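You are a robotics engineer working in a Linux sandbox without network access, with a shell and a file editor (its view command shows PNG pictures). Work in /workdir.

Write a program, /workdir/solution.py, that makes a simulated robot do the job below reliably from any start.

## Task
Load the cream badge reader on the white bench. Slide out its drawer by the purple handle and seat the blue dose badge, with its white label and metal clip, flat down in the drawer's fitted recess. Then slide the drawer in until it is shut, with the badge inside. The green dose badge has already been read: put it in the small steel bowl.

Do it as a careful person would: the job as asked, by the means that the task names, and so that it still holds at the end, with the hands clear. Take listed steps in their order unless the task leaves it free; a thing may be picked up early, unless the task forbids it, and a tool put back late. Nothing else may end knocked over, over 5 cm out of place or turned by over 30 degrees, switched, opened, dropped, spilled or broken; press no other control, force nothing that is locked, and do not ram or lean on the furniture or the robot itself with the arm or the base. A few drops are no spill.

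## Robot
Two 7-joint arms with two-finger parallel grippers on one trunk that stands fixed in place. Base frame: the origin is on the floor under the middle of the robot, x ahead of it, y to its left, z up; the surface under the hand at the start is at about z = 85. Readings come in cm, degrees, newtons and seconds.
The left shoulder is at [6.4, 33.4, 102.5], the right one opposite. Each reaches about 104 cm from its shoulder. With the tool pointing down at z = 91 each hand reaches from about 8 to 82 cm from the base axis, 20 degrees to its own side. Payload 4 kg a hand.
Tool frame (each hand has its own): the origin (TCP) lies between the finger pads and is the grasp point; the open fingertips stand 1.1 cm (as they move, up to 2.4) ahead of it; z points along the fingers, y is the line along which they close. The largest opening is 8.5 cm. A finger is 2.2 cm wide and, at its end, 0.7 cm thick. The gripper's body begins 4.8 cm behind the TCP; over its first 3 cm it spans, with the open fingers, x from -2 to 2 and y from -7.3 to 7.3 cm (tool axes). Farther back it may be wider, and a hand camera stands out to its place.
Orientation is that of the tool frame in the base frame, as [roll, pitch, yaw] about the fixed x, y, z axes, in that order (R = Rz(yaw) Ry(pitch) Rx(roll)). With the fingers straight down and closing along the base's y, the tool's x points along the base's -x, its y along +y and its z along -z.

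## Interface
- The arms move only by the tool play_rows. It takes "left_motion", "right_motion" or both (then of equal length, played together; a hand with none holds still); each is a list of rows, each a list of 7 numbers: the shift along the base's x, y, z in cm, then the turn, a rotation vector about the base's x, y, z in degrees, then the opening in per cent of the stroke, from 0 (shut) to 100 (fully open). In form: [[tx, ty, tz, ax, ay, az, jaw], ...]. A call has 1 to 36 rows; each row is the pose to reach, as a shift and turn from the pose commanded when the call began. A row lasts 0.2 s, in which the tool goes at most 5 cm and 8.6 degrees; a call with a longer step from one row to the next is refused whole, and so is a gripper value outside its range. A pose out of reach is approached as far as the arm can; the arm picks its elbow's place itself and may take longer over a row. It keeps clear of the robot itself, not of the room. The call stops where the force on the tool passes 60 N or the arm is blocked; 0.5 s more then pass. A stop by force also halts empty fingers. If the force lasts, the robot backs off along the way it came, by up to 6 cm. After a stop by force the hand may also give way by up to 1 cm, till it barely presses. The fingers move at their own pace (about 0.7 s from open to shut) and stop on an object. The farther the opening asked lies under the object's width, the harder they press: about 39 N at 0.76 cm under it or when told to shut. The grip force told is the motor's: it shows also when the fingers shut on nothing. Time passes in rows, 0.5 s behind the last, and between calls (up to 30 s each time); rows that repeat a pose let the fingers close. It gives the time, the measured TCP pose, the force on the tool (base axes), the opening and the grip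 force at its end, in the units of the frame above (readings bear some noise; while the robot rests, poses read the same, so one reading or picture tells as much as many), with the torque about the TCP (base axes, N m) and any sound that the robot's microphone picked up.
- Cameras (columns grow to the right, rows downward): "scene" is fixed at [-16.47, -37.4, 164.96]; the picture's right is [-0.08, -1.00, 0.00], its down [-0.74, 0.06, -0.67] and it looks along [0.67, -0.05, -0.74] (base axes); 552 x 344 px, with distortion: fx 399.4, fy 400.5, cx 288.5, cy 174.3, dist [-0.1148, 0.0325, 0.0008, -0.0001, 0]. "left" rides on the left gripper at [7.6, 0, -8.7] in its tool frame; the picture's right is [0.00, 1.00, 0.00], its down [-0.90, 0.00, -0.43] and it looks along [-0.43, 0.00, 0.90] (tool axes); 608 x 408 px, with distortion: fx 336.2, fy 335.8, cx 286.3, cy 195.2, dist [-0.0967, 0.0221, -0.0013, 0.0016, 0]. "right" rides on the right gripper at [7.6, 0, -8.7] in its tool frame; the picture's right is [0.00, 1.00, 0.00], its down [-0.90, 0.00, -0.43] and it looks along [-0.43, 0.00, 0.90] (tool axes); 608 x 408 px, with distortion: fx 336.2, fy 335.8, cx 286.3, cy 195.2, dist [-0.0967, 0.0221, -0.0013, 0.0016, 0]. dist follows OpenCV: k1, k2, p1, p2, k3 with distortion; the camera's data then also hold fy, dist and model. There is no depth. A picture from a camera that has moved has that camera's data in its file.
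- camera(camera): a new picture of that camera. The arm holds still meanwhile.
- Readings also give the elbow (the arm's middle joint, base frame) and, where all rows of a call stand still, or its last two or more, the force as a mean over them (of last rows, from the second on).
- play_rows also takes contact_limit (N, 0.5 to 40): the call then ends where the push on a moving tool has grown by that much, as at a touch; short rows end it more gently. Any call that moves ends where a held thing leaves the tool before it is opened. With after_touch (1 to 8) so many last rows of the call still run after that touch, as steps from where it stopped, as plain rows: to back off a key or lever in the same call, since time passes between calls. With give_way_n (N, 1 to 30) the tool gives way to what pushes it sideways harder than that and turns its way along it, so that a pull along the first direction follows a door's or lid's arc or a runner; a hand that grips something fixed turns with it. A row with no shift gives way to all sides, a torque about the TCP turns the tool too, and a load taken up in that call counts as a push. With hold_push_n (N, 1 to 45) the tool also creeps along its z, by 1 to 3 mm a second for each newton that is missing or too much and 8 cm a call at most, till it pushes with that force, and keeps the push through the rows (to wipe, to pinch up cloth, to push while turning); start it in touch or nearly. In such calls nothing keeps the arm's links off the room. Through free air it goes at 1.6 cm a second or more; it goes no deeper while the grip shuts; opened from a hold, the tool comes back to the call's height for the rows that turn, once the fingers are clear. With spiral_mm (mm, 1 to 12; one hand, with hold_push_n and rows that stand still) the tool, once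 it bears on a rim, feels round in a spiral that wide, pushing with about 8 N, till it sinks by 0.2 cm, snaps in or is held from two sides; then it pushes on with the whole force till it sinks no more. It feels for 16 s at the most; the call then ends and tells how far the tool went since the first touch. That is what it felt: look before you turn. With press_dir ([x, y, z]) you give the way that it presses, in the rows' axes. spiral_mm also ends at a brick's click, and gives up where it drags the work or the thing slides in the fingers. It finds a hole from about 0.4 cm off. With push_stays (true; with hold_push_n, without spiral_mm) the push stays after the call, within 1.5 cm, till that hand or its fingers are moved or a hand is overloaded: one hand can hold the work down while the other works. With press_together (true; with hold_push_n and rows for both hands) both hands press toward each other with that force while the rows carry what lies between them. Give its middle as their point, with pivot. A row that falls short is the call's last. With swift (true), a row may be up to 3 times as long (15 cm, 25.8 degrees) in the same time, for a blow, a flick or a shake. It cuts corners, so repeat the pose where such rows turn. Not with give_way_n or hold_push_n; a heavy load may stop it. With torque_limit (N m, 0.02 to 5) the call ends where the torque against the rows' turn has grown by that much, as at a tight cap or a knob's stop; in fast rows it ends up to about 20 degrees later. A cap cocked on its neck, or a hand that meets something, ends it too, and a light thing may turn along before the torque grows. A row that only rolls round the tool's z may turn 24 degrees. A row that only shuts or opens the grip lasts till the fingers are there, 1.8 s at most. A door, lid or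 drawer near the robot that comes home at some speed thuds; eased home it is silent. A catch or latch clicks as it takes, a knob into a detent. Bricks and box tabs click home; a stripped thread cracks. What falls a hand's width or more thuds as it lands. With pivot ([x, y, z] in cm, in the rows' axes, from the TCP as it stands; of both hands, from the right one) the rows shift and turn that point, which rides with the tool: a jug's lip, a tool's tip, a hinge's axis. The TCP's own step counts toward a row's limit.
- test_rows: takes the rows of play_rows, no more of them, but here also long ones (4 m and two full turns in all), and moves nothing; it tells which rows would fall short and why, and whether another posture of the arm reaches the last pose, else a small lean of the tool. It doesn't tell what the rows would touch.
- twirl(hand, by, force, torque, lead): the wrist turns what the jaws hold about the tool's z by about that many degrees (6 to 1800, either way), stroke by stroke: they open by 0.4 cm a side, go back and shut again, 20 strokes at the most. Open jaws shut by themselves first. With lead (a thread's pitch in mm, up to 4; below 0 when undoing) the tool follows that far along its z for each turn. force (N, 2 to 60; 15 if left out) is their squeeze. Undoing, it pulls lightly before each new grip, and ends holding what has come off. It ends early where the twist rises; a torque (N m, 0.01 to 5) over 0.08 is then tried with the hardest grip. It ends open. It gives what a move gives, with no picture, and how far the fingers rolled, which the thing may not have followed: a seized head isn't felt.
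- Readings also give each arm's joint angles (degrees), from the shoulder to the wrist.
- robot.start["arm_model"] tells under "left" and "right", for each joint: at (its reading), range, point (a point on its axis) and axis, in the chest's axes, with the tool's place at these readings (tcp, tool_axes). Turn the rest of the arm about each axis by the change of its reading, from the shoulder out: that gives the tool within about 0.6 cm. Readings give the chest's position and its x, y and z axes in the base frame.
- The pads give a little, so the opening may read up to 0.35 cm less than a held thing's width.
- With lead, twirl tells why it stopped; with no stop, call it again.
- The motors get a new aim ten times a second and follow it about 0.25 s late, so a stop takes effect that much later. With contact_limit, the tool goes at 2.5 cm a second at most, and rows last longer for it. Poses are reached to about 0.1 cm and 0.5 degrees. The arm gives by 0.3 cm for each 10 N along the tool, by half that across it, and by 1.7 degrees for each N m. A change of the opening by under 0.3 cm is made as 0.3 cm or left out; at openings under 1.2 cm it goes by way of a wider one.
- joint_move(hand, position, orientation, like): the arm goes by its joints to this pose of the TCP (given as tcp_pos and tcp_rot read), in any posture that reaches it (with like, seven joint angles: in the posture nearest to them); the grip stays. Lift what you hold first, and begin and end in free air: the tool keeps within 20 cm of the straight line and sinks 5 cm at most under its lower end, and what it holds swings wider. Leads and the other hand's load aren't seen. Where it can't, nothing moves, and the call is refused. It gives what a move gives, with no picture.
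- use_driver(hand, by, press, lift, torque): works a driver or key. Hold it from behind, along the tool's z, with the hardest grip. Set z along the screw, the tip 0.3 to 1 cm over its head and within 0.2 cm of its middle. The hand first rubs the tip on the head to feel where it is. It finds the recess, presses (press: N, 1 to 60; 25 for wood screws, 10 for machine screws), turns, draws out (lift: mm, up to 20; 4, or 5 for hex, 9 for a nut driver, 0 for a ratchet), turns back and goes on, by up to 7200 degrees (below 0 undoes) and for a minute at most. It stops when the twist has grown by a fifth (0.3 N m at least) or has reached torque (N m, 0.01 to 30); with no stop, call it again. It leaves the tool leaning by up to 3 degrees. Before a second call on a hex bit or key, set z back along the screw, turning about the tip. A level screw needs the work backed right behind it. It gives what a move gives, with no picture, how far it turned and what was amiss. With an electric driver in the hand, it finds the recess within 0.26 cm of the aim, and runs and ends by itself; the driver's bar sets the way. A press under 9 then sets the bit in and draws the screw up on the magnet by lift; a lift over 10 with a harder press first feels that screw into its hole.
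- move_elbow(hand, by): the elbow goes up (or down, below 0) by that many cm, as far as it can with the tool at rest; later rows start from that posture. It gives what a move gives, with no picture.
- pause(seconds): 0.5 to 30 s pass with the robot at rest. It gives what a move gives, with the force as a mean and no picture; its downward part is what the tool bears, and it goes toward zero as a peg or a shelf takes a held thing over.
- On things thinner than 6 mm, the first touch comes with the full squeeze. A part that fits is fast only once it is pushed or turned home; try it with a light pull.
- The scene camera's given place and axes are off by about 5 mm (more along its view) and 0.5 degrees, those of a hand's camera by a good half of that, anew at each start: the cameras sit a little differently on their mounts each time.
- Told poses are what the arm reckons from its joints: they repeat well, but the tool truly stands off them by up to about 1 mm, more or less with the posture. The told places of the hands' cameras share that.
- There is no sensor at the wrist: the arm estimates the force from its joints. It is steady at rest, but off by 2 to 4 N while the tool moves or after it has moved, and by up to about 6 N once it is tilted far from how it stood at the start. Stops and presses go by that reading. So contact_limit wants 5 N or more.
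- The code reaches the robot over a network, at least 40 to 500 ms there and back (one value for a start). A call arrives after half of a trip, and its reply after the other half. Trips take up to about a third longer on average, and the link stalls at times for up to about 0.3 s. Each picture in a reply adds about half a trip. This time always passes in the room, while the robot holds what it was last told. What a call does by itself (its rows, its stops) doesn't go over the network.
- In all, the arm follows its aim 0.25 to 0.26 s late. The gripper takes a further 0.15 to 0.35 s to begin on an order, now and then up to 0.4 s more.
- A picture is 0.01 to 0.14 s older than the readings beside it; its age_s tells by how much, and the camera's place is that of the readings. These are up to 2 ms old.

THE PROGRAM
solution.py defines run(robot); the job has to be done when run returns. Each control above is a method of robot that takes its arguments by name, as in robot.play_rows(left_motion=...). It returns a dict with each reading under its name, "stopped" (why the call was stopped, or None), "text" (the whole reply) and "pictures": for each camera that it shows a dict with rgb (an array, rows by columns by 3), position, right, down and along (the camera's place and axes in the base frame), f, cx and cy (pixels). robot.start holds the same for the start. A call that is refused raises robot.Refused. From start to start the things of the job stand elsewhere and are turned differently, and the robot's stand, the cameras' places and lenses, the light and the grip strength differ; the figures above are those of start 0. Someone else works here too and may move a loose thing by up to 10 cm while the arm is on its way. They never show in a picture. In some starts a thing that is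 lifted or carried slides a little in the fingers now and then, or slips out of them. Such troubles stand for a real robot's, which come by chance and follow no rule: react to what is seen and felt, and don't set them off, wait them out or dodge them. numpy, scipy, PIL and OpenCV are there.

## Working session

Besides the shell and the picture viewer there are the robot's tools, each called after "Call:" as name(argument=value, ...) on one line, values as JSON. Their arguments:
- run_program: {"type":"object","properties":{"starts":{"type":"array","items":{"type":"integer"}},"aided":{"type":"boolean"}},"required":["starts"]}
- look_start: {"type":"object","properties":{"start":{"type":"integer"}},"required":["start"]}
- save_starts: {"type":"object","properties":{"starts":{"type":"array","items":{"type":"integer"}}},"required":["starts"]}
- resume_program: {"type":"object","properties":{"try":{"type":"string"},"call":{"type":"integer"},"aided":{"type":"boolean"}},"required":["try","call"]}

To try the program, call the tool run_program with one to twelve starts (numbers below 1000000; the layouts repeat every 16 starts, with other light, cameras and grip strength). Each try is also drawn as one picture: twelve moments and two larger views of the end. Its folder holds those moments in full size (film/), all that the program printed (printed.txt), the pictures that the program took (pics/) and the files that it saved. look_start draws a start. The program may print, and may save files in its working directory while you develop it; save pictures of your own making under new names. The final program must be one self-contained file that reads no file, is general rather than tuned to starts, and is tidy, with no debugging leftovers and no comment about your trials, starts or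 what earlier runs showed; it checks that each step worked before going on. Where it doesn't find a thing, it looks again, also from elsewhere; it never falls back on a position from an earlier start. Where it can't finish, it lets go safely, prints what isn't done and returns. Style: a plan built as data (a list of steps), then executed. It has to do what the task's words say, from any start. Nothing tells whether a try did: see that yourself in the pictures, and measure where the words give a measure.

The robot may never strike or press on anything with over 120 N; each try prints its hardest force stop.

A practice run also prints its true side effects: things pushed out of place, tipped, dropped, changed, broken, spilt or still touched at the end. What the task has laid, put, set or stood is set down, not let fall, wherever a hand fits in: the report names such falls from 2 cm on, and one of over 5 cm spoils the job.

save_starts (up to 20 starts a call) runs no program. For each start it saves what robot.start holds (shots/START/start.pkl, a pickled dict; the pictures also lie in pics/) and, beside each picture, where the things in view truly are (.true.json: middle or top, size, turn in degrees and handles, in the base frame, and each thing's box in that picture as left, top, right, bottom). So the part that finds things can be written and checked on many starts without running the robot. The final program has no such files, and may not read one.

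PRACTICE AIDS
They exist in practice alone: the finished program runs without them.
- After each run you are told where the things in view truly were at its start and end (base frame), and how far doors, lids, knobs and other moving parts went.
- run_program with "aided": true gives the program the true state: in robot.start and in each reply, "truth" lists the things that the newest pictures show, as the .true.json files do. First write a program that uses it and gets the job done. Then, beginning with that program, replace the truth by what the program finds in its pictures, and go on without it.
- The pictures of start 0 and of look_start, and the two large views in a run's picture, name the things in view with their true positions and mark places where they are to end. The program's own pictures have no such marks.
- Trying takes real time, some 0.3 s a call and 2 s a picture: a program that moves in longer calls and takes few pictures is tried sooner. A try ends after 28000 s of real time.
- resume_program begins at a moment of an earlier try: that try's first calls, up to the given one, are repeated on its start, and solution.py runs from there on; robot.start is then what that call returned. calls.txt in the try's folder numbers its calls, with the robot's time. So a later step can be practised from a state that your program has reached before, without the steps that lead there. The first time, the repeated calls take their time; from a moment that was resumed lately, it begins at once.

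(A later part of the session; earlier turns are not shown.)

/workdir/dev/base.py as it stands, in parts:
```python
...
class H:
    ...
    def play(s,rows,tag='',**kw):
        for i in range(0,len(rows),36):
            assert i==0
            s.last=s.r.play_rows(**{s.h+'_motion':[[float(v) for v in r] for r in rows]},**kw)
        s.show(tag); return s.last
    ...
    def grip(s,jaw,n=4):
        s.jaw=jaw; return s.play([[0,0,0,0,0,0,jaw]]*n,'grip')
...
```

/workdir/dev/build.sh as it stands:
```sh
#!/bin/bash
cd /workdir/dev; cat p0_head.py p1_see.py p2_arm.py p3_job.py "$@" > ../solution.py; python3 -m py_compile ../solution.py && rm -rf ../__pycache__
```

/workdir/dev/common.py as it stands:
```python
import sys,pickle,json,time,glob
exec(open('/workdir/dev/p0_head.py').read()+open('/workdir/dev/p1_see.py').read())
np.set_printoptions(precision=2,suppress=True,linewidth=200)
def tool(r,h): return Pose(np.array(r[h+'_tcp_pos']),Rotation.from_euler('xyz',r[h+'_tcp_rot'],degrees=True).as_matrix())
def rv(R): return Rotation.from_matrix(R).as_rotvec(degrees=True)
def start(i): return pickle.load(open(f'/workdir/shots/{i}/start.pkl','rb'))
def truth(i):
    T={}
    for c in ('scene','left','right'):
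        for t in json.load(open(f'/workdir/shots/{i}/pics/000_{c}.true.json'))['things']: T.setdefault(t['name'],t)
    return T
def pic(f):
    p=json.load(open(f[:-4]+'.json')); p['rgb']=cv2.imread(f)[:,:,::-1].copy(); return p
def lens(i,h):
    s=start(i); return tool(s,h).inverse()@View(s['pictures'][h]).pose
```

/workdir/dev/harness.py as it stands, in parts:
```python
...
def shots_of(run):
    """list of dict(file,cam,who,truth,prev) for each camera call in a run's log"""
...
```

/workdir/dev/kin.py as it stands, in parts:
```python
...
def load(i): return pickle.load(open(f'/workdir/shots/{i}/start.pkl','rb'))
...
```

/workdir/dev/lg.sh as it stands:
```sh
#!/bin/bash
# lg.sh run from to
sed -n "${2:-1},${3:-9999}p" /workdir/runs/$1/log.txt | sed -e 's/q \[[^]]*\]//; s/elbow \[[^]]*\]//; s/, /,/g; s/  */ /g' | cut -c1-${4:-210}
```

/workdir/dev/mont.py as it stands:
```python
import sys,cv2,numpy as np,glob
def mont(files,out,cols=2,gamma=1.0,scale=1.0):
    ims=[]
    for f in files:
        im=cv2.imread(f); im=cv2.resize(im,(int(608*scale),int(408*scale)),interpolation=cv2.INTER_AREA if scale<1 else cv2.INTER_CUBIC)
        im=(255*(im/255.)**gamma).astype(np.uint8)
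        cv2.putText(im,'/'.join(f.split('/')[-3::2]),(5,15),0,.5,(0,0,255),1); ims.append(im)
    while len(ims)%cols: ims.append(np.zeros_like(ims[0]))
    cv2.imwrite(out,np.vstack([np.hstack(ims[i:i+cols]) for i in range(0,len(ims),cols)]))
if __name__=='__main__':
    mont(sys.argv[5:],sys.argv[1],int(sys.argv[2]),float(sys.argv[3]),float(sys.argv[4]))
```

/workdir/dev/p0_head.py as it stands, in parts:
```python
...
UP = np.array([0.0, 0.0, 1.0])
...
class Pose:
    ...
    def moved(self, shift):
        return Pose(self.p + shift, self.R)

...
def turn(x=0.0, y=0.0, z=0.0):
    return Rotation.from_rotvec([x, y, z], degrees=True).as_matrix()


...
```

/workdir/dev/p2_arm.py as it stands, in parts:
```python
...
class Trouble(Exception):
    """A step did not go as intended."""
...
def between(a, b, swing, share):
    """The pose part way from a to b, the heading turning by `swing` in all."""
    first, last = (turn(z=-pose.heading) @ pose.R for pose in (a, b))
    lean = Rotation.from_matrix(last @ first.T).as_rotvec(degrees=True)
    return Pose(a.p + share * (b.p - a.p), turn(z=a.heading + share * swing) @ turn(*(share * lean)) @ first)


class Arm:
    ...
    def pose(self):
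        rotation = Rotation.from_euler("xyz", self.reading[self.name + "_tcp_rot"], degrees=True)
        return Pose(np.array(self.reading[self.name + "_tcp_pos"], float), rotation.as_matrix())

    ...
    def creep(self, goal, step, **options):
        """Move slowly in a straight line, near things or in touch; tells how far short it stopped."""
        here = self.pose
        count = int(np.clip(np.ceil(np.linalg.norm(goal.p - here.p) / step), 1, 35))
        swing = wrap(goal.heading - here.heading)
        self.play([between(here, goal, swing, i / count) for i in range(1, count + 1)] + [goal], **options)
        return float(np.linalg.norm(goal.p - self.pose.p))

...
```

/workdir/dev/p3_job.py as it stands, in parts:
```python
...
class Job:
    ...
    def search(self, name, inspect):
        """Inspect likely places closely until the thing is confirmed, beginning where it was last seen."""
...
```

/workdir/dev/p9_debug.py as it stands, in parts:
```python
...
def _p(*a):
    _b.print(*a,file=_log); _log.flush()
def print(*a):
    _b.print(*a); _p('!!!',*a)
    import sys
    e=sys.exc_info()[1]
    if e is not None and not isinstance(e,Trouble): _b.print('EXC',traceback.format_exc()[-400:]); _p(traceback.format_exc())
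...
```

Call:
run_program(starts=[8,9,16,17,18,19,20,21,22,23], aided=true)

```text
start 8: the program ran to its end; ended at 205 s after 89 calls; force stops 0; side effects: none; picture: runs/009_start8/film.png
truly, at the start (base frame, cm): badge reader drawer middle [92.3, -25.0, 88.0], slid to 0.0 (shut 0.0, open 10.0); blue dose badge middle [66.1, -22.2, 85.4], turned -84.0 degrees; green dose badge middle [52.0, -13.2, 85.4], turned -119.0 degrees; steel gallipot middle [55.0, 20.0, 87.2], turned 50.0 degrees; gauge zero key middle [72.2, 26.2, 87.4], slid to -0.0 (shut 0.0, open 0.3); gauge power key middle [72.0, 28.5, 87.4], slid to -0.0 (shut 0.0, open 0.3); third plate cassette middle [84.4, 10.5, 88.7], turned -82.0 degrees; second plate cassette middle [84.4, 10.5, 87.2], turned -84.0 degrees; first plate cassette middle [84.4, 10.5, 85.7], turned -86.0 degrees; right top view marker middle [73.7, -47.5, 85.3], turned -76.0 degrees; force gauge middle [77.6, 31.1, 87.0], turned -86.0 degrees
truly, at the end (base frame, cm): badge reader drawer middle [92.3, -25.0, 88.0], slid to 0.0 (shut 0.0, open 10.0); green dose badge middle [54.8, 20.1, 87.8], turned -111.0 degrees; steel gallipot middle [55.0, 20.0, 87.2], turned 50.0 degrees; thin aluminium filter middle [51.7, 70.2, 85.3], turned 4.0 degrees
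truly, parts that move: badge reader drawer slides from 0 (shut) to 100 (open) mm: 0 at the start, 0 to 97.9 on the way, 0 at the end; gauge zero key slides from 0 (shut) to 3 (open) mm: -0 at the start, -0 to -0 on the way, -0 at the end; gauge power key slides from 0 (shut) to 3 (open) mm: -0 at the start, -0 to -0 on the way, -0 at the end; badge clear key slides from 0 (shut) to 3 (open) mm: -0 at the start, -0 to -0 on the way, -0 at the end; badge read key slides from 0 (shut) to 3 (open) mm: -0 at the start, -0 to -0 on the way, -0 at the end
All done.

start 9: the program ran to its end; ended at 239 s after 129 calls; force stops 0; side effects: none; picture: runs/009_start9/film.png
truly, at the start (base frame, cm): badge reader drawer middle [91.7, -25.9, 88.0], slid to 0.0 (shut 0.0, open 10.0); blue dose badge middle [62.1, -21.5, 85.4], turned 151.0 degrees; green dose badge middle [47.3, -15.4, 85.4], turned -66.0 degrees; steel gallipot middle [47.8, 19.1, 87.2], turned 17.0 degrees
truly, at the end (base frame, cm): badge reader drawer middle [91.7, -25.9, 88.0], slid to 0.0 (shut 0.0, open 10.0); blue dose badge middle [94.3, -25.6, 87.9], turned 95.0 degrees; green dose badge middle [47.6, 19.3, 87.8], turned -125.0 degrees; steel gallipot middle [47.8, 19.1, 87.2], turned 17.0 degrees
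truly, parts that move: badge reader drawer slides from 0 (shut) to 100 (open) mm: 0 at the start, 0 to 98.1 on the way, 0 at the end; gauge power key slides from 0 (shut) to 3 (open) mm: -0 at the start, -0 to -0 on the way, -0 at the end; gauge zero key slides from 0 (shut) to 3 (open) mm: -0 at the start, -0 to -0 on the way, -0 at the end; badge read key slides from 0 (shut) to 3 (open) mm: -0 at the start, -0 to -0 on the way, -0 at the end; badge clear key slides from 0 (shut) to 3 (open) mm: -0 at the start, -0 to -0 on the way, -0 at the end; badge drawer slides from 0 (shut) to 540 (open) mm: 0 at the start, 0 to 0 on the way, 0 at the end
seat the blue badge: the fingers missed the blue badge
seat the blue badge: stopped in row 4 (right hand): the held thing left the tool; the commanded pose is now the measured one
All done.

start 16: the program ran to its end; ended at 185 s after 89 calls; force stops 0; side effects: none; picture: runs/009_start16/film.png
truly, at the start (base frame, cm): badge reader drawer middle [51.2, -86.6, 88.0], slid to 0.0 (shut 0.0, open 10.0); blue dose badge middle [41.4, -58.5, 85.4], turned -154.0 degrees; badge reader bay top [53.1, -88.4, 87.5], turned -132.0 degrees; green dose badge middle [38.6, -48.5, 85.4], turned -167.0 degrees; steel gallipot middle [27.3, -57.2, 87.2], turned 27.0 degrees; third plate cassette middle [71.7, -56.6, 88.7], turned -128.0 degrees; second plate cassette middle [71.7, -56.6, 87.2], turned -130.0 degrees; first plate cassette middle [71.7, -56.6, 85.7], turned -132.0 degrees
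truly, at the end (base frame, cm): badge reader drawer middle [51.2, -86.6, 88.0], slid to 0.0 (shut 0.0, open 10.0); green dose badge middle [27.2, -57.7, 88.1], turned 162.0 degrees; steel gallipot middle [27.4, -57.0, 87.2], turned 27.0 degrees
truly, parts that move: badge reader drawer slides from 0 (shut) to 100 (open) mm: 0 at the start, 0 to 98.9 on the way, 0 at the end; badge read key slides from 0 (shut) to 3 (open) mm: -0 at the start, -0 to -0 on the way, -0 at the end; badge clear key slides from 0 (shut) to 3 (open) mm: -0 at the start, -0 to -0 on the way, -0 at the end; badge drawer slides from 0 (shut) to 540 (open) mm: 0 at the start, 0 to 0 on the way, 0 at the end
All done.

start 17: the program ran to its end; ended at 192 s after 88 calls; force stops 0; side effects: none; picture: runs/009_start17/film.png
truly, at the start (base frame, cm): badge reader drawer middle [39.9, -90.1, 88.0], slid to 0.0 (shut 0.0, open 10.0); blue dose badge middle [22.6, -60.9, 85.4], turned -67.0 degrees; green dose badge middle [19.3, -51.4, 85.4], turned -68.0 degrees; steel gallipot middle [53.0, -38.2, 87.2], turned 120.0 degrees; gauge zero key middle [68.8, -43.3, 87.4], slid to -0.0 (shut 0.0, open 0.3); third plate cassette middle [63.6, -62.5, 88.7], turned -135.0 degrees; gauge power key middle [70.5, -41.8, 87.4], slid to -0.0 (shut 0.0, open 0.3); second plate cassette middle [63.6, -62.5, 87.2], turned -137.0 degrees; first plate cassette middle [63.6, -62.5, 85.7], turned -139.0 degrees
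truly, at the end (base frame, cm): badge reader drawer middle [39.9, -90.1, 88.0], slid to 0.0 (shut 0.0, open 10.0); green dose badge middle [52.9, -37.6, 88.1], turned -8.0 degrees; steel gallipot middle [52.9, -38.5, 87.2], turned 122.0 degrees; gauge zero key middle [68.8, -43.3, 87.4], slid to -0.0 (shut 0.0, open 0.3); third plate cassette middle [63.6, -62.5, 88.7], turned -135.0 degrees
truly, parts that move: badge reader drawer slides from 0 (shut) to 100 (open) mm: 0 at the start, 0 to 95.6 on the way, 0 at the end; gauge zero key slides from 0 (shut) to 3 (open) mm: -0 at the start, -0 to -0 on the way, -0 at the end; gauge power key slides from 0 (shut) to 3 (open) mm: -0 at the start, -0 to -0 on the way, -0 at the end; badge read key slides from 0 (shut) to 3 (open) mm: -0 at the start, -0 to -0 on the way, -0 at the end; badge clear key slides from 0 (shut) to 3 (open) mm: -0 at the start, -0 to -0 on the way, -0 at the end; badge drawer slides from 0 (shut) to 540 (open) mm: 0 at the start, 0 to 0 on the way, 0 at the end
All done.

start 18: the program ran to its end; ended at 251 s after 109 calls; force stops 0; side effects: none; picture: runs/009_start18/film.png
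truly, at the start (base frame, cm): badge reader drawer middle [93.5, -24.7, 88.0], slid to 0.0 (shut 0.0, open 10.0); blue dose badge middle [64.3, -18.2, 85.4], turned -14.0 degrees; green dose badge middle [60.3, 0.9, 85.4], turned 141.0 degrees; steel gallipot middle [53.6, 32.2, 87.2], turned -113.0 degrees
truly, at the end (base frame, cm): badge reader drawer middle [93.5, -24.7, 88.0], slid to 0.01 (shut 0.0, open 10.0); green dose badge middle [53.2, 31.7, 88.1], turned 152.0 degrees; steel gallipot middle [53.6, 32.3, 87.2], turned -114.0 degrees; purple lap shield middle [19.2, -80.6, 126.6], its own corners [[35.0, -78.7, 109.9], [4.4, -80.1, 109.1], [4.3, -82.0, 110.1], [33.4, -80.6, 109.3]], 6% lying open
truly, parts that move: badge reader drawer slides from 0 (shut) to 100 (open) mm: 0 at the start, 0 to 98.3 on the way, 0.1 at the end; badge drawer slides from 0 (shut) to 540 (open) mm: 0 at the start, 0 to 0 on the way, 0 at the end; badge read key slides from 0 (shut) to 3 (open) mm: -0 at the start, -0 to -0 on the way, -0 at the end; badge clear key slides from 0 (shut) to 3 (open) mm: -0 at the start, -0 to -0 on the way, -0 at the end; gauge power key slides from 0 (shut) to 3 (open) mm: -0 at the start, -0 to -0 on the way, -0 at the end; gauge zero key slides from 0 (shut) to 3 (open) mm: -0 at the start, -0 to -0 on the way, -0 at the end
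seat the blue badge: the fingers missed the blue badge
All done.

start 19: the program ran to its end; ended at 202 s after 108 calls; force stops 0; side effects: none; picture: runs/009_start19/film.png
truly, at the start (base frame, cm): badge reader drawer middle [41.7, -91.9, 88.0], slid to 0.0 (shut 0.0, open 10.0); blue dose badge middle [29.1, -67.9, 85.4], turned 2.0 degrees; green dose badge middle [35.5, -46.6, 85.4], turned 126.0 degrees; steel gallipot middle [49.3, -33.7, 87.2], turned 61.0 degrees; third plate cassette middle [64.8, -63.8, 88.7], turned -134.0 degrees; second plate cassette middle [64.8, -63.8, 87.2], turned -136.0 degrees; gauge zero key middle [69.6, -44.5, 87.4], slid to -0.0 (shut 0.0, open 0.3); first plate cassette middle [64.8, -63.8, 85.7], turned -138.0 degrees; gauge power key middle [71.3, -42.9, 87.4], slid to -0.0 (shut 0.0, open 0.3)
truly, at the end (base frame, cm): badge reader drawer middle [41.7, -91.9, 88.0], slid to 0.0 (shut 0.0, open 10.0); green dose badge middle [48.9, -34.1, 88.2], turned 117.0 degrees; steel gallipot middle [49.7, -33.6, 87.2], turned 62.0 degrees
truly, parts that move: badge reader drawer slides from 0 (shut) to 100 (open) mm: 0 at the start, 0 to 97.8 on the way, 0 at the end; gauge zero key slides from 0 (shut) to 3 (open) mm: -0 at the start, -0 to -0 on the way, -0 at the end; gauge power key slides from 0 (shut) to 3 (open) mm: -0 at the start, -0 to -0 on the way, -0 at the end; badge read key slides from 0 (shut) to 3 (open) mm: -0 at the start, -0 to -0 on the way, -0 at the end; badge clear key slides from 0 (shut) to 3 (open) mm: -0 at the start, -0 to -0 on the way, -0 at the end; badge drawer slides from 0 (shut) to 540 (open) mm: 0 at the start, 0 to 0 on the way, 0 at the end
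seat the blue badge: stopped in row 4 (right hand): the held thing left the tool; the commanded pose is now the measured one
All done.

start 20: the program ran to its end; ended at 201 s after 109 calls; force stops 0; side effects: none; picture: runs/009_start20/film.png
truly, at the start (base frame, cm): badge reader drawer middle [92.0, -36.0, 88.0], slid to 0.0 (shut 0.0, open 10.0); blue dose badge middle [64.2, -19.0, 85.4], turned -8.0 degrees; green dose badge middle [58.8, -10.0, 85.4], turned 132.0 degrees; steel gallipot middle [58.9, 20.9, 87.2], turned -39.0 degrees
truly, at the end (base frame, cm): badge reader drawer middle [92.0, -36.0, 88.0], slid to 0.01 (shut 0.0, open 10.0); green dose badge middle [58.5, 20.5, 88.1], turned 139.0 degrees; steel gallipot middle [59.0, 21.1, 87.2], turned -40.0 degrees
truly, parts that move: badge reader drawer slides from 0 (shut) to 100 (open) mm: 0 at the start, 0 to 98.2 on the way, 0.1 at the end; badge read key slides from 0 (shut) to 3 (open) mm: -0 at the start, -0 to -0 on the way, -0 at the end; badge clear key slides from 0 (shut) to 3 (open) mm: -0 at the start, -0 to -0 on the way, -0 at the end; badge drawer slides from 0 (shut) to 540 (open) mm: 0 at the start, 0 to 0 on the way, 0 at the end; gauge zero key slides from 0 (shut) to 3 (open) mm: -0 at the start, -0 to -0 on the way, -0 at the end; gauge power key slides from 0 (shut) to 3 (open) mm: -0 at the start, -0 to -0 on the way, -0 at the end
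seat the blue badge: stopped in row 19 (right hand): the held thing left the tool; the commanded pose is now the measured one
All done.

start 21: the program ran to its end; ended at 175 s after 86 calls; force stops 0; side effects: none; picture: runs/009_start21/film.png
truly, at the start (base frame, cm): badge reader drawer middle [95.3, 46.6, 88.0], slid to 0.0 (shut 0.0, open 10.0); blue dose badge middle [69.2, 21.2, 85.4], turned -74.0 degrees; green dose badge middle [50.0, 28.7, 85.4], turned 102.0 degrees; steel gallipot middle [39.0, 56.0, 87.2], turned -176.0 degrees; gauge zero key middle [44.1, 66.7, 87.4], slid to -0.0 (shut 0.0, open 0.3); gauge power key middle [42.3, 68.2, 87.4], slid to -0.0 (shut 0.0, open 0.3)
truly, at the end (base frame, cm): badge reader drawer middle [95.3, 46.6, 88.0], slid to 0.0 (shut 0.0, open 10.0); green dose badge middle [38.4, 55.9, 88.1], turned 96.0 degrees; steel gallipot middle [39.2, 55.9, 87.2], turned -174.0 degrees; gauge zero key middle [44.1, 66.7, 87.4], slid to -0.0 (shut 0.0, open 0.3); gauge power key middle [42.3, 68.2, 87.4], slid to -0.0 (shut 0.0, open 0.3); force gauge middle [44.2, 74.0, 87.0], turned -38.0 degrees
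truly, parts that move: badge reader drawer slides from 0 (shut) to 100 (open) mm: 0 at the start, 0 to 97.8 on the way, 0 at the end; gauge zero key slides from 0 (shut) to 3 (open) mm: -0 at the start, -0 to -0 on the way, -0 at the end; gauge power key slides from 0 (shut) to 3 (open) mm: -0 at the start, -0 to -0 on the way, -0 at the end; badge read key slides from 0 (shut) to 3 (open) mm: -0 at the start, -0 to -0 on the way, -0 at the end; badge clear key slides from 0 (shut) to 3 (open) mm: -0 at the start, -0 to -0 on the way, -0 at the end; badge drawer slides from 0 (shut) to 540 (open) mm: 0 at the start, 0 to 0 on the way, 0 at the end
All done.

start 22: the program ran to its end; ended at 195 s after 100 calls; force stops 0; side effects: none; picture: runs/009_start22/film.png
truly, at the start (base frame, cm): badge reader drawer middle [93.5, -36.8, 88.0], slid to 0.0 (shut 0.0, open 10.0); blue dose badge middle [59.9, -26.0, 85.4], turned -99.0 degrees; green dose badge middle [57.5, -19.0, 85.4], turned 103.0 degrees; steel gallipot middle [57.3, 8.1, 87.2], turned 171.0 degrees; right top view marker middle [72.0, -56.6, 85.3], turned -83.0 degrees; left top view marker middle [71.6, -62.6, 85.3], turned -108.0 degrees
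truly, at the end (base frame, cm): badge reader drawer middle [93.5, -36.8, 88.0], slid to 0.0 (shut 0.0, open 10.0); blue dose badge middle [96.1, -36.9, 87.9], turned -93.0 degrees; green dose badge middle [57.2, 8.5, 88.2], turned 7.0 degrees; steel gallipot middle [57.4, 7.7, 87.2], turned 172.0 degrees
truly, parts that move: badge reader drawer slides from 0 (shut) to 100 (open) mm: 0 at the start, 0 to 97.6 on the way, 0 at the end; badge clear key slides from 0 (shut) to 3 (open) mm: -0 at the start, -0 to -0 on the way, -0 at the end; badge read key slides from 0 (shut) to 3 (open) mm: -0 at the start, -0 to -0 on the way, -0 at the end; gauge zero key slides from 0 (shut) to 3 (open) mm: -0 at the start, -0 to -0 on the way, -0 at the end; gauge power key slides from 0 (shut) to 3 (open) mm: -0 at the start, -0 to -0 on the way, -0 at the end
seat the blue badge: the blue badge is not as it was seen before
All done.

start 23: the program ran to its end; ended at 175 s after 89 calls; force stops 0; side effects: none; picture: runs/009_start23/film.png
truly, at the start (base frame, cm): badge reader drawer middle [95.3, -33.8, 88.0], slid to 0.0 (shut 0.0, open 10.0); blue dose badge middle [65.9, -15.3, 85.4], turned -19.0 degrees; green dose badge middle [58.0, -10.0, 85.4], turned -108.0 degrees; steel gallipot middle [51.9, 26.4, 87.2], turned -85.0 degrees
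truly, at the end (base frame, cm): badge reader drawer middle [95.3, -33.8, 88.0], slid to 0.0 (shut 0.0, open 10.0); green dose badge middle [51.6, 26.5, 87.8], turned -91.0 degrees; steel gallipot middle [51.9, 26.4, 87.2], turned -86.0 degrees
truly, parts that move: badge reader drawer slides from 0 (shut) to 100 (open) mm: 0 at the start, 0 to 98.3 on the way, 0 at the end; badge clear key slides from 0 (shut) to 3 (open) mm: -0 at the start, -0 to -0 on the way, -0 at the end; badge read key slides from 0 (shut) to 3 (open) mm: -0 at the start, -0 to -0 on the way, -0 at the end; badge drawer slides from 0 (shut) to 540 (open) mm: 0 at the start, 0 to 0 on the way, 0 at the end; gauge zero key slides from 0 (shut) to 3 (open) mm: -0 at the start, -0 to -0 on the way, -0 at the end; gauge power key slides from 0 (shut) to 3 (open) mm: -0 at the start, -0 to -0 on the way, -0 at the end
All done.
```

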